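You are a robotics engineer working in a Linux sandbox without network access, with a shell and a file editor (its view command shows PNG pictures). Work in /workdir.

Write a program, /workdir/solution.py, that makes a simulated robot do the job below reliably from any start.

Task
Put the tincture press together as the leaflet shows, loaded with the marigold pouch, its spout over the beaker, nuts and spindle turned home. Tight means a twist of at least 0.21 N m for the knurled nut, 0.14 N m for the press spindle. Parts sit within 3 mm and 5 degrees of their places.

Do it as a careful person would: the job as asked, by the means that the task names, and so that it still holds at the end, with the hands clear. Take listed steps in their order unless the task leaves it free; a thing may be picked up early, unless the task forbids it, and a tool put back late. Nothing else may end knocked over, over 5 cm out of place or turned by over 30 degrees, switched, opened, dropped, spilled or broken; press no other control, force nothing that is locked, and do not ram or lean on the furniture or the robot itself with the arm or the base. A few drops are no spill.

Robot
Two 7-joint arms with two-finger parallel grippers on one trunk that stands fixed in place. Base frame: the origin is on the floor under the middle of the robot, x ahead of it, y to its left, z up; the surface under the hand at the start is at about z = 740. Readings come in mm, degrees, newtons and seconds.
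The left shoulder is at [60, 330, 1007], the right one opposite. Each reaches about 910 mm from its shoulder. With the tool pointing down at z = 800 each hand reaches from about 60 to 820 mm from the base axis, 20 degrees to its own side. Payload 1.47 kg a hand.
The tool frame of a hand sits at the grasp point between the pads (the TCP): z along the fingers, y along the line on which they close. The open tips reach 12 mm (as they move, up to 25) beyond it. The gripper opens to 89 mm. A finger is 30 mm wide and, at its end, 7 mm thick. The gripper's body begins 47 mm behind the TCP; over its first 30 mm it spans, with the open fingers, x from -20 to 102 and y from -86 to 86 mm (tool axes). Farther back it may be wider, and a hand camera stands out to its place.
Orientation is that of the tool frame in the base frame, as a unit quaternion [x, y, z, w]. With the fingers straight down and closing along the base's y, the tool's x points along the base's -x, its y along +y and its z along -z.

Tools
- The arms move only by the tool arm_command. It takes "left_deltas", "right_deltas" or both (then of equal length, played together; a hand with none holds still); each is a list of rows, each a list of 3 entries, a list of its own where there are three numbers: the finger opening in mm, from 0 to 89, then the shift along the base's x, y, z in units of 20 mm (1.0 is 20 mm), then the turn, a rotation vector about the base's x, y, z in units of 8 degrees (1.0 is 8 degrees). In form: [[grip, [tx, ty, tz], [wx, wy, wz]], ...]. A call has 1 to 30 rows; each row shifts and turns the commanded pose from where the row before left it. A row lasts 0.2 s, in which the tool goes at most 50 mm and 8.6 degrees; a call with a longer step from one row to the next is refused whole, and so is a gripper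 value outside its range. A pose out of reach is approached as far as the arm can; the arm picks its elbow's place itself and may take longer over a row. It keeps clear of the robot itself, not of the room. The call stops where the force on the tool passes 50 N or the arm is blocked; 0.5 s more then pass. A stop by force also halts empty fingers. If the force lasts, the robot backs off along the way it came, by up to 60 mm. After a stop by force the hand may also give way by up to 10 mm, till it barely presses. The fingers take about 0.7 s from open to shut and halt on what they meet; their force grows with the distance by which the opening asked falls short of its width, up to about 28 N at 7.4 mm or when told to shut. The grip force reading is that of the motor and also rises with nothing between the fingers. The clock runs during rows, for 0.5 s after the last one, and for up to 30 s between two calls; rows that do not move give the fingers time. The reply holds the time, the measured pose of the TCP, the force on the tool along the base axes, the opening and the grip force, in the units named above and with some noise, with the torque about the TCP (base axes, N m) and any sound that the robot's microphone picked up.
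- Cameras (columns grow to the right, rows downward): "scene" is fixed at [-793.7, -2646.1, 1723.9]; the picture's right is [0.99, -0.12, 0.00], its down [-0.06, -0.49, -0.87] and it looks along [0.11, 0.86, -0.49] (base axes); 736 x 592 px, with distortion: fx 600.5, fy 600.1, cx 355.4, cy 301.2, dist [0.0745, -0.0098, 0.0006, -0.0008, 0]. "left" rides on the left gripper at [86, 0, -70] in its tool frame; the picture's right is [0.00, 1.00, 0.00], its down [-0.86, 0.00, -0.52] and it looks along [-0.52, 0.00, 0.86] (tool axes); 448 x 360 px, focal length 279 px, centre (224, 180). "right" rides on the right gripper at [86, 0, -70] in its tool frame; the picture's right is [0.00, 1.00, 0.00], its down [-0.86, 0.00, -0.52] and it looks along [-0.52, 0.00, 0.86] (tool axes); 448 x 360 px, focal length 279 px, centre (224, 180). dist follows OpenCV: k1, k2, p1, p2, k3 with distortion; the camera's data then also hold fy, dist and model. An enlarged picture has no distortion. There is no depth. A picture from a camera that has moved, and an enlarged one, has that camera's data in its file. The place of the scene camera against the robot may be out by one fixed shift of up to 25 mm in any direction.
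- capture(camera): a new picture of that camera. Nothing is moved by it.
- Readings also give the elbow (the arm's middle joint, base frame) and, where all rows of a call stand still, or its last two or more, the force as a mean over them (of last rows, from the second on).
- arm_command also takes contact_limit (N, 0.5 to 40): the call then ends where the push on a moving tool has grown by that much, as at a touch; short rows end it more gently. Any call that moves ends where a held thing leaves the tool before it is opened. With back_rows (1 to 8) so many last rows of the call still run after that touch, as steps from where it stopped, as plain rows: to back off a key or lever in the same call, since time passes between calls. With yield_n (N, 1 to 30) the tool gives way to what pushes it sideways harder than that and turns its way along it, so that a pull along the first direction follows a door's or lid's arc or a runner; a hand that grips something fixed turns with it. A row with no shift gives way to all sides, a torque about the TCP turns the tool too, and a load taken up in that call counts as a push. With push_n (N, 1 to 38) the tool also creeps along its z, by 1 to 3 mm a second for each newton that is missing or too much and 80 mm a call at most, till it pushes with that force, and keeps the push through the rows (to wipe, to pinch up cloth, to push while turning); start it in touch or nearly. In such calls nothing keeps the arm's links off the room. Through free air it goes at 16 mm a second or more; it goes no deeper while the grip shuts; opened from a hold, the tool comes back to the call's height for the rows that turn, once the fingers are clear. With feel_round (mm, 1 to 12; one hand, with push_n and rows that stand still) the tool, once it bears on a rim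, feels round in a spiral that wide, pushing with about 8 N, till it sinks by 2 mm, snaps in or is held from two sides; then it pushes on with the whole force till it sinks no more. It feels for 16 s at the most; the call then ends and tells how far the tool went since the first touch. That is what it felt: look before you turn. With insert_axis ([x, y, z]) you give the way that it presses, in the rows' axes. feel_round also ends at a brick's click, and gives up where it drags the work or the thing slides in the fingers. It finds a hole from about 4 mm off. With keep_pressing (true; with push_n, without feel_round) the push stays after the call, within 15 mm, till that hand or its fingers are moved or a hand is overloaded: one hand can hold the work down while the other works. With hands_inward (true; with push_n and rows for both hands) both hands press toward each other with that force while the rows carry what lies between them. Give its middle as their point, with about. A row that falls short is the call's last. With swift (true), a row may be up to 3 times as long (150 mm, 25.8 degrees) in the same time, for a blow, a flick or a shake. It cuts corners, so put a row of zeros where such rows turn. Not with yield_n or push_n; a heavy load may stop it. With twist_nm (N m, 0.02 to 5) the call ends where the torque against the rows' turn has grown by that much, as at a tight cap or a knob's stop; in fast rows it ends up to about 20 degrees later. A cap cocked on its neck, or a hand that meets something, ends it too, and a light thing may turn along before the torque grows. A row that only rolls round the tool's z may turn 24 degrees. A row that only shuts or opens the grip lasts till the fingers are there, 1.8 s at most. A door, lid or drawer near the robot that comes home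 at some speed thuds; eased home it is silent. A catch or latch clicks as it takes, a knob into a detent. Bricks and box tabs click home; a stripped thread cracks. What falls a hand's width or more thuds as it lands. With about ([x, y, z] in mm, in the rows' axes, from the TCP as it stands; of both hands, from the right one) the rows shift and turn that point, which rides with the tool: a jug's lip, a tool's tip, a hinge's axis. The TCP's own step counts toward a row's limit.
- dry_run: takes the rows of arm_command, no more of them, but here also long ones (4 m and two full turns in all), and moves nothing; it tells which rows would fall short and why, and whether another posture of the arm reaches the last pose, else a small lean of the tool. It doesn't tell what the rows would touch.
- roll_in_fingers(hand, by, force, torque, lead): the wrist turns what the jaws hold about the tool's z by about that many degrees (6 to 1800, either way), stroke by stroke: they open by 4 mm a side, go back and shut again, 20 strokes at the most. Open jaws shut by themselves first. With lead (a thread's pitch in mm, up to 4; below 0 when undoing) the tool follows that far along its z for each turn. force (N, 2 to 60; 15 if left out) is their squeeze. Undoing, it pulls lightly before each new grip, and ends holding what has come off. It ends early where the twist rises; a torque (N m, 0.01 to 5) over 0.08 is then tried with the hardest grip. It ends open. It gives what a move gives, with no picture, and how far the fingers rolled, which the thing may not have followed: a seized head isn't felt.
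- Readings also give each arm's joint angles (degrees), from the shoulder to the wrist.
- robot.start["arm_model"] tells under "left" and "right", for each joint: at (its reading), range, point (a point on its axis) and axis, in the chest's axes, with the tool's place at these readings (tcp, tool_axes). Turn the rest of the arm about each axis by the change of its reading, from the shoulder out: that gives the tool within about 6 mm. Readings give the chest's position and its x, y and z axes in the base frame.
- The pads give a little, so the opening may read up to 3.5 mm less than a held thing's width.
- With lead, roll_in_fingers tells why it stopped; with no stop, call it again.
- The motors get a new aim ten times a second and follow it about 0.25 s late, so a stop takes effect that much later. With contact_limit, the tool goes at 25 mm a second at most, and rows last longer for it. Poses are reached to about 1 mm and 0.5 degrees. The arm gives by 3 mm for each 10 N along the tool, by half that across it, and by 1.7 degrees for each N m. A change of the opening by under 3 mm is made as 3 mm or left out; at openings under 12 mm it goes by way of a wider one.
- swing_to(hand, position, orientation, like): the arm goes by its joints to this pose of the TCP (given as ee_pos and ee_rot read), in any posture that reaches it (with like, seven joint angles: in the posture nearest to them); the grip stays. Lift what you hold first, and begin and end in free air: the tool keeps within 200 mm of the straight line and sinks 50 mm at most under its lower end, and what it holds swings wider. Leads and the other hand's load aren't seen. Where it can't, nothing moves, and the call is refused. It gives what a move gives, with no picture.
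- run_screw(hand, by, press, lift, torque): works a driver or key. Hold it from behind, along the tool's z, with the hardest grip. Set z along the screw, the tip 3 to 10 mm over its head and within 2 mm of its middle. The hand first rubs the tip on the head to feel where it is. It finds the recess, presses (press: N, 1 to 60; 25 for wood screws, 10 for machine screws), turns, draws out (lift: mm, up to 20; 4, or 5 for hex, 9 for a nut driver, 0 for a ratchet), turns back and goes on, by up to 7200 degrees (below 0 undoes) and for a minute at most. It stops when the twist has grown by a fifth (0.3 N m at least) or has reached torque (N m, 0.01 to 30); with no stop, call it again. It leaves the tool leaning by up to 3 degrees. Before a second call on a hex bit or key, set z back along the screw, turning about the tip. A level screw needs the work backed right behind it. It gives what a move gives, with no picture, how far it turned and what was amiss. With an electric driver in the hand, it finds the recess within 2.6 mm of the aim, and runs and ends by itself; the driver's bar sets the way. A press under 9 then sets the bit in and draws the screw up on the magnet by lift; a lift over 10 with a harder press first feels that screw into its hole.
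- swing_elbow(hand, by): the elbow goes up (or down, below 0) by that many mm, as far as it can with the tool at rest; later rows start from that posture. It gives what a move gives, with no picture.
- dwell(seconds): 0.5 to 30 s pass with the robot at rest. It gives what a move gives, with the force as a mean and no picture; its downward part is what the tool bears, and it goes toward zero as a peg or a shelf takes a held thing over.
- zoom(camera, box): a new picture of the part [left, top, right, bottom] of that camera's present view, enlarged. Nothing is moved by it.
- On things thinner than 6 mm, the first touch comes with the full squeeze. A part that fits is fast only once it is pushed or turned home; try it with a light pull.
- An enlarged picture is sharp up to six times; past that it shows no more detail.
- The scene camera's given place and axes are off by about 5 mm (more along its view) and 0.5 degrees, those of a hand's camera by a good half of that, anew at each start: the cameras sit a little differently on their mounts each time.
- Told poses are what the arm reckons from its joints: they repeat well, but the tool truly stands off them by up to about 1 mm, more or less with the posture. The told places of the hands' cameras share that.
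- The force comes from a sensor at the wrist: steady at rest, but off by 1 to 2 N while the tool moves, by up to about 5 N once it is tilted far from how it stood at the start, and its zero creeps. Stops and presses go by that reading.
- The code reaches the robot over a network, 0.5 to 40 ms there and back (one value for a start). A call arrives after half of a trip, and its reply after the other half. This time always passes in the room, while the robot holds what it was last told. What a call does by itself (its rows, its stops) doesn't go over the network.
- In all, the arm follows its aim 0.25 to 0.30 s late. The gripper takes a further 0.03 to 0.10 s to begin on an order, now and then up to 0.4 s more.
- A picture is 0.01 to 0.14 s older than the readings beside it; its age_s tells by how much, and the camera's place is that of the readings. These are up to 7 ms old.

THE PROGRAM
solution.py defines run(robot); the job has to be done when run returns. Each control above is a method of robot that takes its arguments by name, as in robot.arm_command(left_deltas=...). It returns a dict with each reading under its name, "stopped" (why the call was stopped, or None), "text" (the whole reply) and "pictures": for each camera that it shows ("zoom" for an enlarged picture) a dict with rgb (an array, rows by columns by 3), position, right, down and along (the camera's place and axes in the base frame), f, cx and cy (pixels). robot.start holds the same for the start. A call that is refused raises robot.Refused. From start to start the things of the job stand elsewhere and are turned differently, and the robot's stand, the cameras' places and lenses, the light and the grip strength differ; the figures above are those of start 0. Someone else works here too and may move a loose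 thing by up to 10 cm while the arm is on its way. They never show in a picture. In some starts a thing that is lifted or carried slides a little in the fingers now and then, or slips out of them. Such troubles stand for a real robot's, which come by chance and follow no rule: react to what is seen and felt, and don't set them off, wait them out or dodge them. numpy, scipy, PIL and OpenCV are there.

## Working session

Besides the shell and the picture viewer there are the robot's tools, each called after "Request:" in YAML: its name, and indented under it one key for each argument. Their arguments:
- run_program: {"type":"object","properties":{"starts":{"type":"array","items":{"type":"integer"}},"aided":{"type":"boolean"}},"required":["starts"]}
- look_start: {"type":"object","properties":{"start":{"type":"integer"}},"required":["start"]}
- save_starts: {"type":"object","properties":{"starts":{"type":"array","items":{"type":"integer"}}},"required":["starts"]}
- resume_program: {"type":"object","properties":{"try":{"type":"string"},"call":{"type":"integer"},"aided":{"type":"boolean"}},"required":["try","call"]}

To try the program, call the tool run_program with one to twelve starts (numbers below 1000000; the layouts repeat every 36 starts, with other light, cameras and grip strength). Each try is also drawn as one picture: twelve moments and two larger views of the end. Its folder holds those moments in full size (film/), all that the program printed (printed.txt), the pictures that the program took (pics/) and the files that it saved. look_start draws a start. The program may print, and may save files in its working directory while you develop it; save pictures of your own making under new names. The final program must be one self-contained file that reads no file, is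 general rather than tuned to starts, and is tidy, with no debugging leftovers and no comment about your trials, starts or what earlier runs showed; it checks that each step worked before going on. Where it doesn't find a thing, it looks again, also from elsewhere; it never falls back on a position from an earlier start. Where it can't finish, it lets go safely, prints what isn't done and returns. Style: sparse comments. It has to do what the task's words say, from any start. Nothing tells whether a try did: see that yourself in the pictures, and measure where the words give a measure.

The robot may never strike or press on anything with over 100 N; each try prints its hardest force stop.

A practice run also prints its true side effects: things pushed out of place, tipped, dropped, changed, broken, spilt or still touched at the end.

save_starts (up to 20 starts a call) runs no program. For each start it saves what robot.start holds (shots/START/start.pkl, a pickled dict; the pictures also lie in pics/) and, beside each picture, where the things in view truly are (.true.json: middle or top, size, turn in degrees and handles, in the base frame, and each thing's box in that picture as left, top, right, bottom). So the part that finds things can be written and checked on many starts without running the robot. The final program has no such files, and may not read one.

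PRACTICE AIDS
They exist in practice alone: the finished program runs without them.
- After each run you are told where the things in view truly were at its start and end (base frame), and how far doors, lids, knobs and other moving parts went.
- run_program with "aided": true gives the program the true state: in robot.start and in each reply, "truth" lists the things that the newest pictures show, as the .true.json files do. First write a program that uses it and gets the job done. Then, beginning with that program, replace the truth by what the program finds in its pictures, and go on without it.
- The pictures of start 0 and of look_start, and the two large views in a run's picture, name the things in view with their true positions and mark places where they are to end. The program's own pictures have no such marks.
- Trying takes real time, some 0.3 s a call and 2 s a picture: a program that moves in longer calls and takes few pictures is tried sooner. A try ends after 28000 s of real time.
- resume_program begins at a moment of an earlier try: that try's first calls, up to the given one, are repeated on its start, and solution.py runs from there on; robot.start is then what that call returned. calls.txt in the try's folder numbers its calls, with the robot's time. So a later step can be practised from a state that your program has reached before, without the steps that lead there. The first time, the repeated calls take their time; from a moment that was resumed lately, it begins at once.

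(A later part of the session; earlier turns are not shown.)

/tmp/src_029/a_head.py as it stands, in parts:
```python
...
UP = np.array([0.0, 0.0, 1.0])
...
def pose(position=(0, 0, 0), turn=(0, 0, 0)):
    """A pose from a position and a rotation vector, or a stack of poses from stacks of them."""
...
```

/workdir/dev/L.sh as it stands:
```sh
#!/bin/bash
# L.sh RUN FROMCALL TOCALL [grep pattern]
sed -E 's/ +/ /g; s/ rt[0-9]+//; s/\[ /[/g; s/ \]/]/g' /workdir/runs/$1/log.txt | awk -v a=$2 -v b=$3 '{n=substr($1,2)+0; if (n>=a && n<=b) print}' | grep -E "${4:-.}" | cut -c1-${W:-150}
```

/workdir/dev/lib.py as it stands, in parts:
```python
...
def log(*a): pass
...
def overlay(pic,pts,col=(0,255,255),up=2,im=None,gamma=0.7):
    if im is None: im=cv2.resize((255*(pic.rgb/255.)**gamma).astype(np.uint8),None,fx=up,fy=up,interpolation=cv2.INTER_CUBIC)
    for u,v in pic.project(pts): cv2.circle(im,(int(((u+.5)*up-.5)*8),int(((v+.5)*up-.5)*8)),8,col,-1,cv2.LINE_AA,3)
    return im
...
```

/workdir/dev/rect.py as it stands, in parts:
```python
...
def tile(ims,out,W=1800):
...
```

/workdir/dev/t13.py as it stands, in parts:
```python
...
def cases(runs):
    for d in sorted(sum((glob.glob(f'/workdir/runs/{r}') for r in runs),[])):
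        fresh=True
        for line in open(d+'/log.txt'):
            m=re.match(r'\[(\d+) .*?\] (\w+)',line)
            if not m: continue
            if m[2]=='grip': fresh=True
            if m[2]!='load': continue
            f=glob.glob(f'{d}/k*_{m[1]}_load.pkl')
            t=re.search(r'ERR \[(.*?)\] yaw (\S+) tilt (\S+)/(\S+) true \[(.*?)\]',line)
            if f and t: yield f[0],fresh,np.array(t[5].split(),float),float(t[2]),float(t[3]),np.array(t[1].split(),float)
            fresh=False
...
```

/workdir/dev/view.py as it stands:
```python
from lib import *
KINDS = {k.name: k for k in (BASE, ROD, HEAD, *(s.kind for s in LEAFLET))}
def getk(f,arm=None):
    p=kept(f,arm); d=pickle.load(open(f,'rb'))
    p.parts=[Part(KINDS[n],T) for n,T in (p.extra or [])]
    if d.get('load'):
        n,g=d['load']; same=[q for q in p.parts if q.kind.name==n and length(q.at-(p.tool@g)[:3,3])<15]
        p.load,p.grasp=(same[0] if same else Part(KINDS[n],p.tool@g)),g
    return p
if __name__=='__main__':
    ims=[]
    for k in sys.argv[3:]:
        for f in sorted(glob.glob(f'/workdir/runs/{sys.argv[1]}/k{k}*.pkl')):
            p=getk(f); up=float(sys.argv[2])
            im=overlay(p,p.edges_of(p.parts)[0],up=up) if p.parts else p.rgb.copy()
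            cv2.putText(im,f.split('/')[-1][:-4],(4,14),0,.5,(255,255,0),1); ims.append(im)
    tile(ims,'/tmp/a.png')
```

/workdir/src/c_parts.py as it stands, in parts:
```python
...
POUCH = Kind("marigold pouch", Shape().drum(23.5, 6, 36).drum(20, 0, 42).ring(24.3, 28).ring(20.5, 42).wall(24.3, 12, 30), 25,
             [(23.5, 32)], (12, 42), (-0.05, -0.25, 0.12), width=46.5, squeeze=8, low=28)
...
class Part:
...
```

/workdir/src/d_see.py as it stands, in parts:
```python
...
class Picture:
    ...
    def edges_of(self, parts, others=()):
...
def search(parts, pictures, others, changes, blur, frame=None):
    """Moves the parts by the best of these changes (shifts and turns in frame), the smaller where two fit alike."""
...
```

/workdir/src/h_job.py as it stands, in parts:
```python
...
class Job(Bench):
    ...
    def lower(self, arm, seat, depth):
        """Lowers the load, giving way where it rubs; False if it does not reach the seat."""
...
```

```bash
cd /workdir/dev; for s in 153 156 157 158 159 160 161 191; do echo == $s; W=210 ./L.sh 041_start$s 0 5000 "TROUBLE|SURVEY|FAIL|TIGHT|level|SOUND|STOP|done|RELAY|Error" | head -24; done
```

```text
== 153
[103 73s] SURVEY missing [] odd {}
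[451 511s] STOP stopped in row 5 (left hand): the held thing left the tool; the commanded pose is now the measured one
[451 511s] TROUBLE Lost('the knurled nut slipped from the fingers') [array([537.2, -90.8, 888.7]), array([339.5, -410. , 1129.5])] [([532.0, -372.0, 748.0], 0), ([517.0, -169.0, 793.0], 0)]
[511 537s] SURVEY missing [] odd {}
[621 792s] STOP stopped in row 13 (left hand): the torque grew by the amount asked; the commanded pose is now the measured one
[648 823s] TIGHT knurled nut 0.28 0 -95.65
[777 1092s] STOP stopped in row 21 (right hand): the torque grew by the amount asked; the commanded pose is now the measured on
[783 1102s] STOP stopped in row 10 (right hand): the torque grew by the amount asked; the commanded pose is now the measured on
[794 1117s] STOP stopped in row 10 (right hand): the torque grew by the amount asked; the commanded pose is now the measured on
[805 1129s] TIGHT knurled nut 0.27 1 -47.32
[891 1313s] STOP stopped in row 9 (left hand): the torque grew by the amount asked; the commanded pose is now the measured one
[908 1332s] TIGHT press spindle 0.19 0 -16.67
[949 1384s] done 353 MB 30.23 s cpu
== 156
[103 75s] SURVEY missing [] odd {}
[269 298s] TROUBLE Lost('the marigold pouch is not where it was') [array([531.7, 411.6, 793.1]), array([340.3, -409.9, 1129.9])] [([599.0, 413.0, 761.0], 0)]
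[330 326s] SURVEY missing [] odd {}
[621 791s] STOP stopped in row 25 (left hand): the torque grew by the amount asked; the commanded pose is now the measured one
[627 799s] STOP stopped in row 6 (left hand): the torque grew by the amount asked; the commanded pose is now the measured one
[665 843s] STOP stopped in row 4 (left hand): the torque grew by the amount asked; the commanded pose is now the measured one
[681 861s] TIGHT knurled nut 0.27 1 -35.65
[788 1098s] STOP stopped in row 9 (left hand): the torque grew by the amount asked; the commanded pose is now the measured one
[794 1107s] STOP stopped in row 6 (left hand): the torque grew by the amount asked; the commanded pose is now the measured one
[812 1128s] TIGHT knurled nut 0.27 0 -10.25
[905 1344s] STOP stopped in row 24 (left hand): the torque grew by the amount asked; the commanded pose is now the measured one
[922 1364s] TIGHT press spindle 0.18 0 -183.09
[966 1422s] done 355 MB 33.25 s cpu
== 157
[103 75s] SURVEY missing ['spacer tube'] odd {}
[161 108s] SURVEY missing [] odd {}
[615 795s] STOP stopped in row 7 (left hand): the torque grew by the amount asked; the commanded pose is now the measured one
[621 803s] STOP stopped in row 6 (left hand): the torque grew by the amount asked; the commanded pose is now the measured one
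[635 821s] STOP stopped in row 10 (left hand): the torque grew by the amount asked; the commanded pose is now the measured one
[684 879s] STOP stopped in row 12 (left hand): the torque grew by the amount asked; the commanded pose is now the measured one
[719 920s] STOP stopped in row 12 (left hand): the torque grew by the amount asked; the commanded pose is now the measured one
[757 963s] TIGHT knurled nut 0.25 3 -114.07
[863 1194s] STOP stopped in row 23 (right hand): the torque grew by the amount asked; the commanded pose is now the measured on
[906 1244s] STOP stopped in row 9 (right hand): the torque grew by the amount asked; the commanded pose is now the measured one
[955 1302s] STOP stopped in row 10 (right hand): the torque grew by the amount asked; the commanded pose is now the measured on
[966 1318s] STOP stopped in row 2 (right hand): the torque grew by the amount asked; the commanded pose is now the measured one
[976 1330s] FAIL Traceback (most recent call last):
 if _tm.time() - _T0 > LIMIT: raise RuntimeError('dev time limit')
RuntimeError: dev time limit
[976 1330s] done 479 MB 27.8 s cpu
== 158
[103 74s] SURVEY missing [] odd {}
[536 716s] STOP stopped in row 12 (left hand): the torque grew by the amount asked; the commanded pose is now the measured one
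[560 748s] STOP stopped in row 3 (left hand): the torque grew by the amount asked; the commanded pose is now the measured one
[624 822s] STOP stopped in row 10 (left hand): the torque grew by the amount asked; the commanded pose is now the measured one
[660 865s] STOP stopped in row 12 (left hand): the torque grew by the amount asked; the commanded pose is now the measured one
[698 911s] STOP stopped in row 11 (left hand): the torque grew by the amount asked; the commanded pose is now the measured one
[706 920s] TIGHT knurled nut 0.26 3 -128.91
[813 1148s] STOP stopped in row 21 (right hand): the torque grew by the amount asked; the commanded pose is now the measured on
[822 1158s] STOP stopped in row 3 (right hand): the torque grew by the amount asked; the commanded pose is now the measured one
[868 1213s] STOP stopped in row 13 (right hand): the torque grew by the amount asked; the commanded pose is now the measured on
[905 1258s] FAIL Traceback (most recent call last):
 if _tm.time() - _T0 > LIMIT: raise RuntimeError('dev time limit')
RuntimeError: dev time limit
[905 1258s] done 352 MB 25.65 s cpu
== 159
[103 77s] SURVEY missing [] odd {}
[563 786s] STOP stopped in row 27 (left hand): the torque grew by the amount asked; the commanded pose is now the measured one
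[569 793s] STOP stopped in row 3 (left hand): the torque grew by the amount asked; the commanded pose is now the measured one
[579 804s] STOP stopped in row 3 (left hand): the torque grew by the amount asked; the commanded pose is now the measured one
[598 826s] TIGHT knurled nut 0.26 1 -17.33
[701 1056s] STOP stopped in row 11 (left hand): the torque grew by the amount asked; the commanded pose is now the measured one
[751 1115s] TIGHT knurled nut 0.3 0 -25.84
[841 1303s] STOP stopped in row 3 (left hand): the torque grew by the amount asked; the commanded pose is now the measured one
[859 1324s] TIGHT press spindle 0.19 0 -13.82
[901 1383s] done 353 MB 27.84 s cpu
== 160
[103 75s] SURVEY missing [] odd {}
[536 734s] STOP stopped in row 12 (left hand): the torque grew by the amount asked; the commanded pose is now the measured one
[564 766s] TIGHT knurled nut 0.29 0 -21.57
[686 1016s] STOP stopped in row 13 (right hand): the torque grew by the amount asked; the commanded pose is now the measured on
[693 1027s] STOP stopped in row 11 (right hand): the torque grew by the amount asked; the commanded pose is now the measured on
[704 1043s] STOP stopped in row 9 (right hand): the torque grew by the amount asked; the commanded pose is now the measured one
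[730 1072s] TIGHT knurled nut 0.26 2 -46.88
[821 1270s] STOP stopped in row 10 (left hand): the torque grew by the amount asked; the commanded pose is now the measured one
[830 1281s] TIGHT press spindle 0.18 0 -13.62
[871 1337s] done 353 MB 26.77 s cpu
== 161
[103 74s] SURVEY missing [] odd {}
[544 728s] STOP stopped in row 26 (left hand): the torque grew by the amount asked; the commanded pose is now the measured one
[554 740s] STOP stopped in row 2 (left hand): the torque grew by the amount asked; the commanded pose is now the measured one
[579 769s] STOP stopped in row 5 (left hand): the torque grew by the amount asked; the commanded pose is now the measured one
[601 794s] TIGHT knurled nut 0.27 2 -31.41
[713 1059s] STOP stopped in row 27 (right hand): the torque grew by the amount asked; the commanded pose is now the measured on
[719 1067s] STOP stopped in row 7 (right hand): the torque grew by the amount asked; the commanded pose is now the measured one
[727 1078s] STOP stopped in row 5 (right hand): the torque grew by the amount asked; the commanded pose is now the measured one
[735 1089s] STOP stopped in row 7 (right hand): the torque grew by the amount asked; the commanded pose is now the measured one
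[747 1102s] TIGHT knurled nut 0.31 1 -170.37
[834 1281s] STOP stopped in row 10 (left hand): the torque grew by the amount asked; the commanded pose is now the measured one
[848 1297s] TIGHT press spindle 0.18 0 -12.23
[892 1357s] done 351 MB 27.04 s cpu
== 191
[102 69s] SURVEY missing [] odd {}
[571 773s] STOP stopped in row 17 (right hand): the torque grew by the amount asked; the commanded pose is now the measured on
[582 790s] STOP stopped in row 17 (right hand): the torque grew by the amount asked; the commanded pose is now the measured on
[611 823s] TIGHT knurled nut 0.29 0 -43.78
[714 1051s] STOP stopped in row 27 (right hand): the torque grew by the amount asked; the commanded pose is now the measured on
[720 1058s] STOP stopped in row 2 (right hand): the torque grew by the amount asked; the commanded pose is now the measured one
[726 1064s] STOP stopped in row 2 (right hand): the torque grew by the amount asked; the commanded pose is now the measured one
[732 1073s] STOP stopped in row 8 (right hand): the torque grew by the amount asked; the commanded pose is now the measured one
[751 1096s] TIGHT knurled nut 0.27 0 -19.63
[836 1272s] STOP stopped in row 10 (right hand): the torque grew by the amount asked; the commanded pose is now the measured on
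[857 1296s] TIGHT press spindle 0.18 0 -15.57
[896 1348s] done 348 MB 27.06 s cpu
```

```bash
cd /workdir/dev && for s in 153 156 157 158 159 160 161 191; do echo == $s $(tail -1 ../runs/041_start$s/log.txt | cut -c1-30); W=230 ./L.sh 041_start$s 0 5000 "LEFT (drain|press b|marig|pressing)" | sed -E 's/ERR \[[^]]*\]//' ; done; grep -c entry ../runs/041*/log.txt
```

```text
== 153 [949 1384s rt4161] done 353 MB
[220 237s] LEFT drain plate 0.91 [0.26 0.57 0. 0. 0. 0.]  yaw -28.0 tilt 0/0.0 true [659. 70. 802.]
[252 278s] LEFT press basket 0.68 [0.76 0.21 0. 0. 0. -0.]  yaw 133.0 tilt 0/0.0 true [660. 70. 802.]
[287 318s] LEFT marigold pouch 0.77 [-0.87 -2.05 0. 0. 0. -0.]  yaw -153.0 tilt 0/0.0 true [658. 68. 814.]
[319 354s] LEFT pressing plate 0.78 [-0.14 0.35 0. 0. 0. 0.]  yaw -72.0 tilt 0/0.0 true [660. 70. 856.]
== 156 [966 1422s rt4198] done 355 MB
[222 239s] LEFT drain plate 0.91 [-0.13 -0.19 0. 0. 0. -0.]  yaw -158.0 tilt 0/0.0 true [508. 69. 802.]
[254 282s] LEFT press basket 0.73 [-0.04 -0.41 0. 0. 0. -0.]  yaw 32.0 tilt 0/0.0 true [507. 69. 802.]
[369 380s] LEFT marigold pouch 0.76 [1.24 2.55 0. 0. 0. 0.]  yaw -148.0 tilt 0/0.0 true [511. 70. 814.]
[405 426s] LEFT pressing plate 0.74 [0.7 0.12 0. 0. 0. 0.]  yaw -17.0 tilt 0/0.0 true [508. 68. 856.]
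== 157 [976 1330s rt4505] done 479 MB
[288 280s] LEFT drain plate 0.89 [-0.01 -0.56 0. 0. 0. -0.]  yaw 147.0 tilt 0/0.0 true [608. 20. 802.]
[324 329s] LEFT press basket 0.66 [1. -0.51 0. 0. 0. -0.]  yaw 96.0 tilt 0/0.0 true [608. 19. 802.]
[359 372s] LEFT marigold pouch 0.77 [1.06 1.79 0. 0. 0. -0.]  yaw -128.0 tilt 0/0.0 true [611. 19. 814.]
[394 418s] LEFT pressing plate 0.72 [0.74 0.11 0. 0. 0. -0.]  yaw -31.0 tilt 0/0.0 true [610. 18. 856.]
== 158 [905 1258s rt4502] done 352 MB
[222 235s] LEFT drain plate 0.93 [0.45 -0.73 0. 0. 0. 0.]  yaw -165.0 tilt 0/0.0 true [609. -30. 802.]
[256 280s] LEFT press basket 0.71 [1.45 0.01 0. 0. 0. -0.]  yaw 89.0 tilt 0/0.0 true [609. -31. 802.]
[291 323s] LEFT marigold pouch 0.75 [1.6 0.52 0. 0. 0. -0.]  yaw 84.0 tilt 0/0.0 true [611. -33. 814.]
[325 364s] LEFT pressing plate 0.71 [0.48 0.17 0. 0. 0. 0.]  yaw 3.0 tilt 0/0.0 true [610. -31. 856.]
== 159 [901 1383s rt4113] done 353 MB
[234 259s] LEFT drain plate 0.9 [0.55 -0.08 0. 0. 0. -0.]  yaw -5.0 tilt 0/0.0 true [509. 69. 802.]
[271 314s] LEFT press basket 0.68 [0.35 0.47 0. 0. 0. 0.]  yaw 76.0 tilt 0/0.0 true [509. 69. 802.]
[311 367s] LEFT marigold pouch 0.76 [1.48 -0.23 0. 0. 0. -0.]  yaw -175.0 tilt 0/0.0 true [510. 67. 814.]
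[347 414s] LEFT pressing plate 0.81 [2.41 -0.12 0. 0. 0. -0.]  yaw 156.0 tilt 0/0.0 true [511. 69. 856.]
== 160 [871 1337s rt4038] done 353 MB
[222 239s] LEFT drain plate 0.91 [-0.14 0.52 0. 0. 0. -0.]  yaw -73.0 tilt 0/0.0 true [659. 71. 802.]
[255 282s] LEFT press basket 0.66 [0.52 -0.04 0. 0. 0. -0.]  yaw 137.0 tilt 0/0.0 true [658. 71. 802.]
[290 324s] LEFT marigold pouch 0.78 [2.36 -0.13 0. 0. 0. 0.]  yaw 44.0 tilt 0/0.0 true [659. 68. 814.]
[322 364s] LEFT pressing plate 0.75 [0.76 -0.12 0. 0. 0. 0.]  yaw 20.0 tilt 0/0.0 true [660. 69. 856.]
== 161 [892 1357s rt4198] done 351 MB
[223 244s] LEFT drain plate 0.93 [0.13 0.35 0. 0. 0. 0.]  yaw 46.0 tilt 0/0.0 true [608. 20. 802.]
[255 285s] LEFT press basket 0.76 [0.31 0.06 0. 0. 0. -0.]  yaw 119.0 tilt 0/0.0 true [608. 20. 802.]
[292 332s] LEFT marigold pouch 0.81 [-1.26 -0.22 0. 0. 0. -0.]  yaw -131.0 tilt 0/0.0 true [607. 20. 814.]
[324 368s] LEFT pressing plate 0.74 [0.64 -1.27 0. 0. 0. -0.]  yaw -133.0 tilt 0/0.0 true [608. 18. 856.]
== 191 [896 1348s rt4095] done 348 MB
[229 246s] LEFT drain plate 0.88 [0.06 0.49 0. 0. 0. -0.]  yaw -172.0 tilt 0/0.0 true [657. -79. 802.]
[263 295s] LEFT press basket 0.82 [-0.77 -0.71 0. 0. 0. -0.]  yaw 7.0 tilt 0/0.0 true [657. -81. 802.]
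[301 344s] LEFT marigold pouch 0.78 [-0.75 -2.22 0. 0. 0. -0.]  yaw -130.0 tilt 0/0.0 true [654. -81. 814.]
[335 386s] LEFT pressing plate 0.76 [0.48 0.4 0. 0. 0. 0.]  yaw 103.0 tilt 0/0.0 true [656. -80. 856.]
../runs/041_start153/log.txt:13
../runs/041_start156/log.txt:13
../runs/041_start157/log.txt:11
../runs/041_start158/log.txt:11
../runs/041_start159/log.txt:14
../runs/041_start160/log.txt:13
../runs/041_start161/log.txt:13
../runs/041_start191/log.txt:13
```

```bash
cd /workdir/dev && W=200 ./L.sh 041_start158 245 300 | grep -v -E "down|stall"; python view.py 041_start158 1.4 $(ls ../runs/041_start158 | grep -E "left" | sed -n '3,6p' | cut -c2-4)
```

```text
[245 262s] frame 0.6 [-0.3 0.04 0. 0. 0. 0.08]
[246 262s] load press basket 0.8 0.8 0.8 [0.03 0. 0.02 -0.06 -0. 0.] ERR [-0. 0. -0.6] yaw 89.0 tilt 0/0.2 true [571. 1. 973.]
[250 271s] load press basket 0.78 0.78 0.78 [0.11 0.02 0.06 -0.01 -0.23 0.] ERR [0.8 -0.4 -0.1] yaw 89.0 tilt 0/0.4 true [609. -31. 840.]
[252 274s] entry (0, 0) [0.5 0.09 0.46 0.05 -0.24 -0.24] ERR [0.5 0. 0.1] yaw 89.0 tilt 0/0.2 true [609. -31. 820.]
[256 280s] LEFT press basket 0.71 [1.45 0.01 0. 0. 0. -0.] ERR [1.2 -0.7 0.7] yaw 89.0 tilt 0/0.0 true [609. -31. 802.]
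[256 280s] PLAN marigold pouch direct 16.08 left 46.5 [-60. 10. 0.] [-49.89 10. 0.] [682.25 272.69 740.] [610.2 -31.68 836.67]
[261 283s] frame 0.66 [-0.19 -0.3 0. 0. 0. -0.02]
[264 285s] seat 0.78 [-0.5 -0.01 -0.61 0. 0. -0.] [609.62 -31.66 836.05] 0.0 ERR [0.6 -0.7 0.1] yaw 89.0 tilt 0/0.0 true [609. -31. 802.]
[268 291s] hover marigold pouch 0.62 [-2.04 -0.04 0.] ERR [-0.8 -0.3 0.] yaw 74.0 tilt 0/0.0 true [681. 273. 740.]
[271 295s] low 0.57 [-0. 0.2 0.] ERR [-0.8 -0.1 0.] yaw 74.0 tilt 0/0.0 true [681. 273. 740.]
[272 297s] grip 46.1 23.6 [0.47 0.61 0.48] grasp [-0.04 0. 0.24] y -0.11
[274 299s] load marigold pouch 0.58 0.63 0.51 [-0.32 0.54 0.01 0. -0.01 0.] ERR [0.4 1. 0.3] yaw 74.0 tilt 0/0.3 true [680. 272. 785.]
[277 303s] frame 0.62 [0.33 0.25 0. 0. 0. 0.01]
[278 303s] load marigold pouch 0.59 0.63 0.48 [0.03 -0.01 0.01 -0.02 0. 0.] ERR [0.6 0.3 0.6] yaw 84.0 tilt 0/0.1 true [577. 6. 971.]
[282 310s] load marigold pouch 0.58 0.63 0.53 [0.21 -0.58 -0.03 -0.02 -0.04 -0.] ERR [0.3 -0.4 -0.5] yaw 84.0 tilt 0/0.1 true [609. -32. 889.]
[284 312s] entry (0, 0) [0.47 0.06 0.06 0.05 -0. -0.18] ERR [-0. 0. 0.1] yaw 84.0 tilt 0/0.1 true [610. -32. 869.]
[291 323s] LEFT marigold pouch 0.75 [1.6 0.52 0. 0. 0. -0.] ERR [0. 0.5 0.1] yaw 84.0 tilt 0/0.0 true [611. -33. 814.]
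[291 323s] PLAN pressing plate direct 18.15 right 23.7 [60. -0. 0.] [50.1 -0. 0.] [395.21 -84.87 740.] [610.01 -31.97 856.67]
[298 332s] frame 0.58 [-0.29 0.71 0. 0. 0. 0.1]
```

```bash
cd /workdir/dev && cat e4.py; for s in 75 77 78; do W=170 ./L.sh 035_start$s 0 5000 "DROP|drop|RES" | head -20; done; for s in 153 156 160 191; do n=$(grep "LEFT marig" ../runs/041_start$s/log.txt | sed -E 's/^\[([0-9]+).*/\1/'); W=170 ./L.sh 041_start$s $((n-9)) $n "entry|down|stall|LEFT"; done
```

```text
import traceback
def run(robot):
    job = Job(Spy(robot))
    try:
        job.get_ready()
        step = Step(POUCH, BASE, (0, 0, 96), 28, 22)
        def true():
            arm.capture(); return np.array(truth_of(POUCH)[0][0])
        plans = [[55.5], [41.5, 44.5, 47.5, 55.5], [89], [47.5, 55.5], [44, 89], [49, 55.5]]
        for k in range(18):
            part, carry, direct = job.plan(step)
            arm = carry.arm
            if not job.take(part, carry): continue
            place = arm.source
            arm.move([raised(place, 22) @ inverse(arm.grasp)])
            before = true(); tool = arm.tool
            arm.load = None
            gs = []
            for g in plans[k % 6]:
                arm.grip(g); gs.append(arm.gap)
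            arm.move([raised(arm.aim, 40)])
            after = true()
            part.place = pose((*after[:2], TABLE)); job.loose.append(part)
            log('DROP', plans[k % 6], gs, (after - before) @ tool[:3, :3])
    except Exception:
        log('FAIL', traceback.format_exc())
[118 96s] DROP [55.5] [55.6] [-5.74 5.01 21.24]
[136 113s] DROP [41.5, 44.5, 47.5, 55.5] [46.8, 46.8, 47.2, 55.2] [-5.33 1.01 20.31]
[153 133s] DROP [89] [88.4] [-6.66 4.97 21.]
[171 154s] DROP [47.5, 55.5] [48.0, 56.0] [-8.37 -4.02 19.49]
[189 175s] DROP [44, 89] [46.4, 88.8] [-6.68 -0.04 20.98]
[207 195s] DROP [49, 55.5] [48.4, 55.6] [-6.64 4.91 21.02]
[224 214s] DROP [55.5] [55.2] [-9.57 4.01 20.21]
[244 238s] DROP [41.5, 44.5, 47.5, 55.5] [46.4, 46.4, 47.2, 55.2] [-5.76 -0.08 21.23]
[261 258s] DROP [89] [88.4] [-9.56 4.03 20.21]
[279 280s] DROP [47.5, 55.5] [47.6, 55.6] [-6.89 1.1 21.96]
[297 300s] DROP [44, 89] [46.4, 88.4] [-6.68 1.06 20.98]
[315 321s] DROP [49, 55.5] [48.4, 55.6] [-8.87 0.1 21.43]
[332 343s] DROP [55.5] [55.2] [-7.86 0.05 21.71]
[352 365s] DROP [41.5, 44.5, 47.5, 55.5] [46.4, 46.4, 47.2, 55.2] [-5.65 0.02 21.26]
[369 385s] DROP [89] [88.8] [-7.02 -0.81 21.93]
[388 412s] DROP [47.5, 55.5] [47.6, 55.6] [-6.23 1.39 21.1]
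[404 428s] DROP [44, 89] [46.4, 88.8] [-6.81 0.45 21.99]
[420 443s] DROP [49, 55.5] [49.6, 55.6] [-6.28 -0.82 22.13]
[120 98s] DROP [55.5] [55.6] [-0.96 0.96 22.]
[138 116s] DROP [41.5, 44.5, 47.5, 55.5] [47.5, 47.5, 48.0, 55.9] [-1. -0.05 23.]
[280 308s] entry (0, 0) [-0.2 -0. 0.24 -0.21 -0.18 -0.15] ERR [-0.2 2.1 0.3] yaw -158.0 tilt 0/0.3 true [661. 69. 871.]
[281 313s] down -0.46 True [0.05 -0.35 0.89] [-0.03 0.15]
[287 318s] LEFT marigold pouch 0.77 [-0.87 -2.05 0. 0. 0. -0.] ERR [0.8 2.3 2.1] yaw -153.0 tilt 0/0.0 true [658. 68. 814.]
[362 370s] entry (0, 0) [0.18 -0.34 0.15 0.07 -0.1 0.1] ERR [-1.9 2.3 -3.2] yaw -147.0 tilt 1/0.1 true [509. 66. 872.]
[363 374s] down -3.15 False [0.11 0.1 0.28] [-0.35 -0.76]
[369 380s] LEFT marigold pouch 0.76 [1.24 2.55 0. 0. 0. 0.] ERR [-1. -0.6 -0.3] yaw -148.0 tilt 0/0.0 true [511. 70. 814.]
[283 314s] entry (0, 0) [-0.14 0.06 -0.63 0.01 0.14 -0.31] ERR [-1.1 2.4 -2.4] yaw 42.0 tilt 0/0.1 true [660. 69. 871.]
[284 319s] down -2.03 False [-0.11 0.36 1.77] [0.6 -0.05]
[290 324s] LEFT marigold pouch 0.78 [2.36 -0.13 0. 0. 0. 0.] ERR [1.3 1.4 0.2] yaw 44.0 tilt 0/0.0 true [659. 68. 814.]
[294 333s] entry (0, 0) [-0.86 -0.06 -0.03 -0.01 -0.33 -0.18] ERR [0. 1.1 -0.7] yaw -129.0 tilt 0/0.3 true [656. -81. 869.]
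[295 338s] down 0.39 True [0.01 0.3 0.84] [-0.35 0.02]
[301 344s] LEFT marigold pouch 0.78 [-0.75 -2.22 0. 0. 0. -0.] ERR [0.4 -0.4 -0.6] yaw -130.0 tilt 0/0.0 true [654. -81. 814.]
```

View /tmp/a.png

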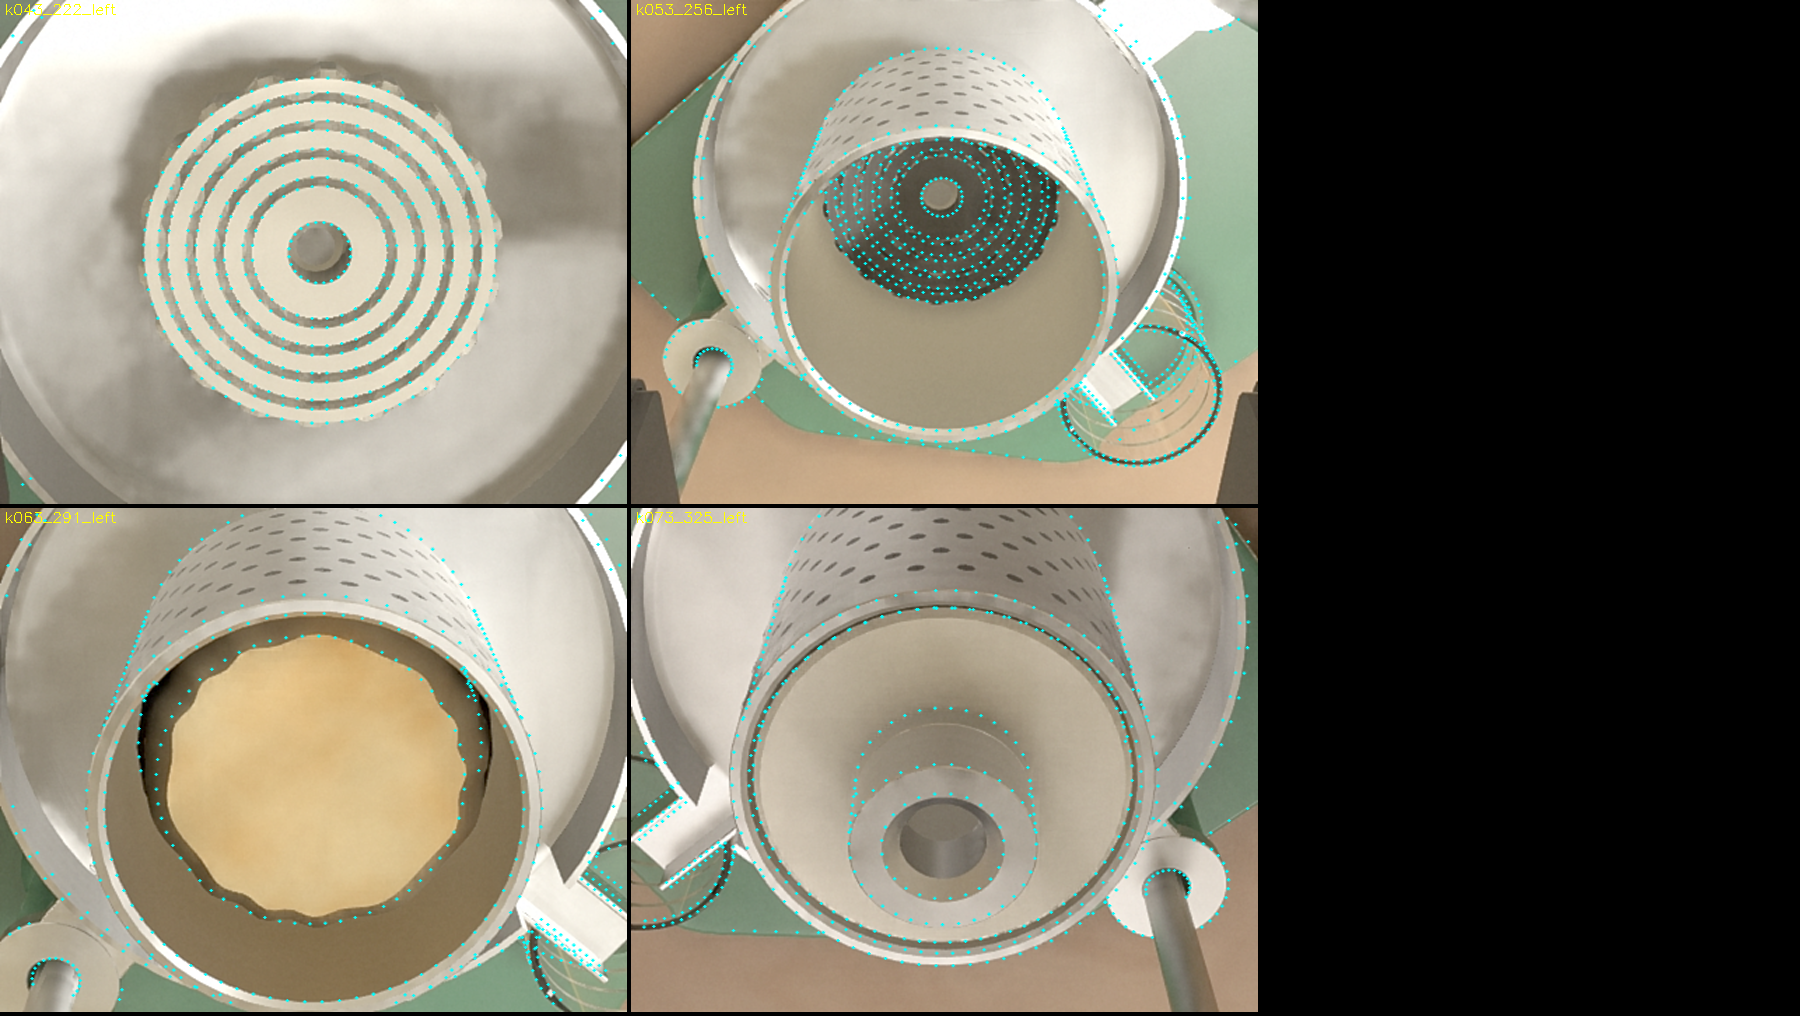

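```bash
cd /workdir/dev && for s in 153 156 157 159 160 161 191; do n=$(grep "LEFT marig" ../runs/041_start$s/log.txt | sed -E 's/^\[([0-9]+).*/\1/'); echo == $s; W=190 ./L.sh 041_start$s $((n-30)) $n "PLAN mar|seat|hover|low |grip|load|entry|LEFT" | sed -E 's/marigold pouch//; s/tilt.*true/true/; s/^\[[0-9]+ [0-9]+s\]//' ; done
```

```text
== 153
 seat 0.76 [-0.32 -0.24 0.04 0. 0. -0.] [660.93 70.93 838.07] 0.0 ERR [0.9 0.9 2.1] yaw 133.0 true [660. 70. 802.]
 hover  0.68 [-1.92 -0.26 0.] ERR [-0.7 2. 0.] yaw -148.0 true [646. 231. 740.]
 low 0.58 [0.23 -0.27 0.] ERR [-0.5 1.7 0.] yaw -148.0 true [646. 231. 740.]
 grip 46.4 22.1 [-0.16 -0.15 0.4] grasp [-0.14 0. -0.02] y -0.15
 load  0.62 0.64 0.48 [-0.41 -0.14 -0.01 -0.03 -0.01 0.] ERR [-0.7 1.3 -0.1] yaw -148.0 true [645. 232. 785.]
 load  0.61 0.63 0.48 [0.04 -0.07 0.02 -0.03 -0.07 -0.] ERR [-0.8 2.1 -0.6] yaw -157.0 true [629. 107. 972.]
 load  0.59 0.62 0.52 [0.03 -0.02 0.03 0. -0.05 0.] ERR [-0.7 2.4 -0.1] yaw -158.0 true [661. 68. 891.]
 entry (0, 0) [-0.2 -0. 0.24 -0.21 -0.18 -0.15] ERR [-0.2 2.1 0.3] yaw -158.0 true [661. 69. 871.]
 LEFT  0.77 [-0.87 -2.05 0. 0. 0. -0.] ERR [0.8 2.3 2.1] yaw -153.0 true [658. 68. 814.]
== 156
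 seat 0.76 [0.38 -0.38 -0.06 0. 0. 0.] [507.22 68.69 835.65] 0.0 ERR [0.2 -0.3 -0.3] yaw 32.0 true [507. 69. 802.]
 hover  0.64 [-1.28 -0.48 0.] ERR [0.1 -0.5 0.] yaw -107.0 true [599. 413. 740.]
 low 0.6 [0.11 0.06 0.] ERR [0.2 -0.4 0.] yaw -107.0 true [599. 413. 740.]
 grip 47.4 26.8 [0.31 0.28 0.04] grasp [0.44 0. 0.31] y 0.2
 load  0.56 0.62 0.44 [-2.49 0.1 -3.05 0.03 -0.43 0.] ERR [-2. 0.8 -3.] yaw -107.0 true [599. 412. 785.]
 load  0.61 0.61 0.46 [-0.04 0. 0.02 0.02 -0.03 -0.] ERR [-2.1 2.4 -2.7] yaw -147.0 true [477. 105. 974.]
 load  0.6 0.6 0.6 [0.07 0.07 -0. 0.03 -0.07 0.] ERR [-1.8 1.7 -3.4] yaw -147.0 true [509. 67. 892.]
 entry (0, 0) [0.18 -0.34 0.15 0.07 -0.1 0.1] ERR [-1.9 2.3 -3.2] yaw -147.0 true [509. 66. 872.]
 LEFT  0.76 [1.24 2.55 0. 0. 0. 0.] ERR [-1. -0.6 -0.3] yaw -148.0 true [511. 70. 814.]
== 157
 seat 0.75 [-0.58 0.4 -0.64 0. 0. -0.] [608.24 17.11 836.58] 0.0 ERR [0.2 -1.9 0.6] yaw 96.0 true [608. 19. 802.]
 hover  0.63 [-1.07 -0.54 0.] ERR [-0.1 -0.7 0.] yaw -113.0 true [540. 448. 740.]
 low 0.58 [-0.53 0.86 0.] ERR [-0.6 0.1 0.] yaw -113.0 true [540. 448. 740.]
 grip 46.9 19.2 [0.06 -0.38 0.29] grasp [-0.68 0. 0.14] y -0.26
 load  0.59 0.67 0.46 [-2.39 -0.16 -2.55 -0.02 -0.32 0.] ERR [-1.2 1.6 -2.6] yaw -113.0 true [539. 447. 785.]
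 load  0.64 0.64 0.63 [0.05 -0.09 0.01 -0.02 -0.05 -0.] ERR [-1.8 0.9 -2.6] yaw -123.0 true [578. 54. 973.]
 load  0.66 0.66 0.66 [0.11 0.04 0.04 0.01 -0.02 0.] ERR [-2.5 1.2 -2.7] yaw -123.0 true [611. 16. 892.]
 entry (0, 0) [-0.19 0.24 -0.37 -0.02 0.04 -0.27] ERR [-1.7 1.4 -2.8] yaw -123.0 true [610. 16. 872.]
 LEFT  0.77 [1.06 1.79 0. 0. 0. -0.] ERR [-0.7 -1.6 0.6] yaw -128.0 true [611. 19. 814.]
== 159
 seat 0.74 [-0.06 -0.7 0.04 0. 0. -0.] [509.7 67.82 837.22] 0.0 ERR [0.7 -1.2 1.2] yaw 76.0 true [509. 69. 802.]
 hover  0.68 [-0.71 -0.56 0.] ERR [0.1 -0.5 0.] yaw -136.0 true [598. 449. 740.]
 low 0.59 [-0.48 1.11 0.] ERR [-0.4 0.6 0.] yaw -136.0 true [598. 449. 740.]
 grip 46.4 27.4 [0.17 0.48 0.64] grasp [0.04 0. 0.05] y 0.29
 load  0.57 0.62 0.48 [-0.68 0.13 0. 0.05 -0.02 -0.] ERR [-0.4 0.4 -0.3] yaw -135.0 true [598. 448. 786.]
 load  0.53 0.59 0.46 [-2.26 -0.08 -3.01 -0.04 0.15 0.] ERR [-1.7 2.7 -3.2] yaw -175.0 true [477. 105. 972.]
 load  0.62 0.62 0.63 [-0.04 -0.05 -0.03 -0.04 0.05 -0.] ERR [-2.2 1.8 -2.7] yaw -175.0 true [512. 66. 893.]
 entry (0, 0) [-0.2 -0.33 0.41 -0.17 0.05 0.18] ERR [-1.7 1.8 -3.4] yaw -175.0 true [511. 66. 874.]
 LEFT  0.76 [1.48 -0.23 0. 0. 0. -0.] ERR [0.5 -0.5 1.2] yaw -175.0 true [510. 67. 814.]
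== 160
 seat 0.73 [-0.33 -0.48 -0.66 0. 0. -0.] [658.91 71.26 836.23] 0.0 ERR [0.9 0.3 0.2] yaw 137.0 true [658. 71. 802.]
 hover  0.66 [-3.13 0.93 0.] ERR [-0.7 1.9 0.] yaw 42.0 true [680. 394. 740.]
 low 0.61 [-0.07 -0.99 0.] ERR [-0.8 0.9 0.] yaw 42.0 true [680. 394. 740.]
 grip 47.7 23.6 [0.54 0.13 -0.12] grasp [-0.33 0. -0.36] y 0.04
 load  0.58 0.64 0.5 [-1.35 -0.11 -2.62 0.01 -0.01 0.] ERR [-1.8 3.1 -2.3] yaw 42.0 true [680. 394. 785.]
 load  0.64 0.64 0.64 [0.03 0.03 0.05 0.03 0.05 -0.] ERR [-1.6 2.6 -2.5] yaw 42.0 true [628. 107. 973.]
 load  0.64 0.64 0.61 [-0.01 0. 0.02 0.03 0.01 0.] ERR [-1.6 2.3 -2.8] yaw 42.0 true [661. 69. 892.]
 entry (0, 0) [-0.14 0.06 -0.63 0.01 0.14 -0.31] ERR [-1.1 2.4 -2.4] yaw 42.0 true [660. 69. 871.]
 LEFT  0.78 [2.36 -0.13 0. 0. 0. 0.] ERR [1.3 1.4 0.2] yaw 44.0 true [659. 68. 814.]
== 161
 seat 0.75 [-0.26 -0.31 0.66 0. 0. -0.] [608.76 20.94 835.75] 0.0 ERR [0.8 0.9 -0.2] yaw 119.0 true [608. 20. 802.]
 hover  0.62 [-0.36 0.4 0.] ERR [-0.3 0.8 0.] yaw -134.0 true [729. 103. 740.]
 low 0.55 [0.19 -0.42 0.] ERR [-0.1 0.4 0.] yaw -134.0 true [729. 103. 740.]
 grip 47.2 27.4 [0.37 0.18 0.08] grasp [0.06 0. -0.38] y 0.05
 load  0.52 0.61 0.55 [-2.15 0.04 -4.18 0.02 0.24 -0.] ERR [-1.9 2.5 -3.6] yaw -134.0 true [729. 103. 785.]
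 load  0.62 0.62 0.54 [0.15 -0.05 0.06 -0.01 0.06 -0.] ERR [-1.5 2.7 -3.2] yaw -144.0 true [578. 57. 975.]
 load  0.63 0.63 0.56 [0.05 -0.04 0.05 0. 0.01 -0.] ERR [-1.2 2.7 -3.6] yaw -144.0 true [610. 18. 892.]
 entry (0, 0) [0.25 0.5 -0.65 -0.31 -0.1 -0.06] ERR [-1.7 3.1 -2.9] yaw -144.0 true [611. 18. 871.]
 LEFT  0.81 [-1.26 -0.22 0. 0. 0. -0.] ERR [0.8 1.8 -0.2] yaw -131.0 true [607. 20. 814.]
== 191
 seat 0.79 [-0.33 -0.49 0.66 0. 0. -0.] [656.6 -80.54 835.36] 0.0 ERR [-0.4 0.5 -0.6] yaw 7.0 true [657. -81. 802.]
 hover  0.59 [-0.28 0.02 0.] ERR [-0.7 0.3 0.] yaw -159.0 true [675. 164. 740.]
 low 0.58 [0.54 -0.32 0.] ERR [-0.1 -0. 0.] yaw -159.0 true [675. 164. 740.]
 grip 46.4 24.7 [-0.06 0.9 0.14] grasp [-0.14 0. 0.72] y -0.18
 load  0.59 0.64 0.58 [-0.55 0.08 -0.02 -0. -0.03 -0.] ERR [0.2 0.9 -0.5] yaw -159.0 true [674. 163. 785.]
 load  0.62 0.64 0.61 [-0.03 0.01 0.01 -0.02 -0.05 0.] ERR [-0.6 0.4 0.1] yaw -129.0 true [625. -43. 972.]
 load  0.63 0.64 0.53 [-0.05 0.03 0.01 -0.03 -0.04 0.] ERR [-0.6 0.7 0.1] yaw -129.0 true [657. -82. 888.]
 entry (0, 0) [-0.86 -0.06 -0.03 -0.01 -0.33 -0.18] ERR [0. 1.1 -0.7] yaw -129.0 true [656. -81. 869.]
 LEFT  0.78 [-0.75 -2.22 0. 0. 0. -0.] ERR [0.4 -0.4 -0.6] yaw -130.0 true [654. -81. 814.]
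```

```bash
cd /workdir/dev && cat > t18.py <<'E'
from view import *
import re
def pouch_cases(runs,name='marigold pouch',tags=('hover','low','load','LEFT')):
    for d in sorted(sum((glob.glob(f'/workdir/runs/{r}') for r in runs),[])):
        cur=None
        for line in open(d+'/log.txt'):
            m=re.match(r'\[(\d+) .*?\] (\w+)',line)
            if not m: continue
            if m[2]=='hover': cur=name in line
            if m[2] not in tags or not cur: continue
            f=glob.glob(f'{d}/k*_{m[1]}_{m[2].lower()}.pkl')
            t=re.search(r'ERR \[(.*?)\] yaw (\S+) tilt (\S+)/(\S+) true \[(.*?)\]',line)
            if f and t: yield f[0],m[2],np.array(t[5].split(),float),float(t[2])
if __name__=='__main__':
    C=list(pouch_cases(['041*'])); ims=[]
    for f,tag,at,yaw in [c for c in C if c[1] in('hover','load')][::4][:9]:
        p=getk(f); part=Part(POUCH,pose(at,yaw*UP)); p.load=None
        im=overlay(p,p.edges_of([part])[0],up=1.3); cv2.putText(im,f[14:],(4,14),0,.5,(255,255,0),1); ims.append(im)
    tile(ims,'/tmp/a.png')
E
python t18.py
```

```text
(no output)
```

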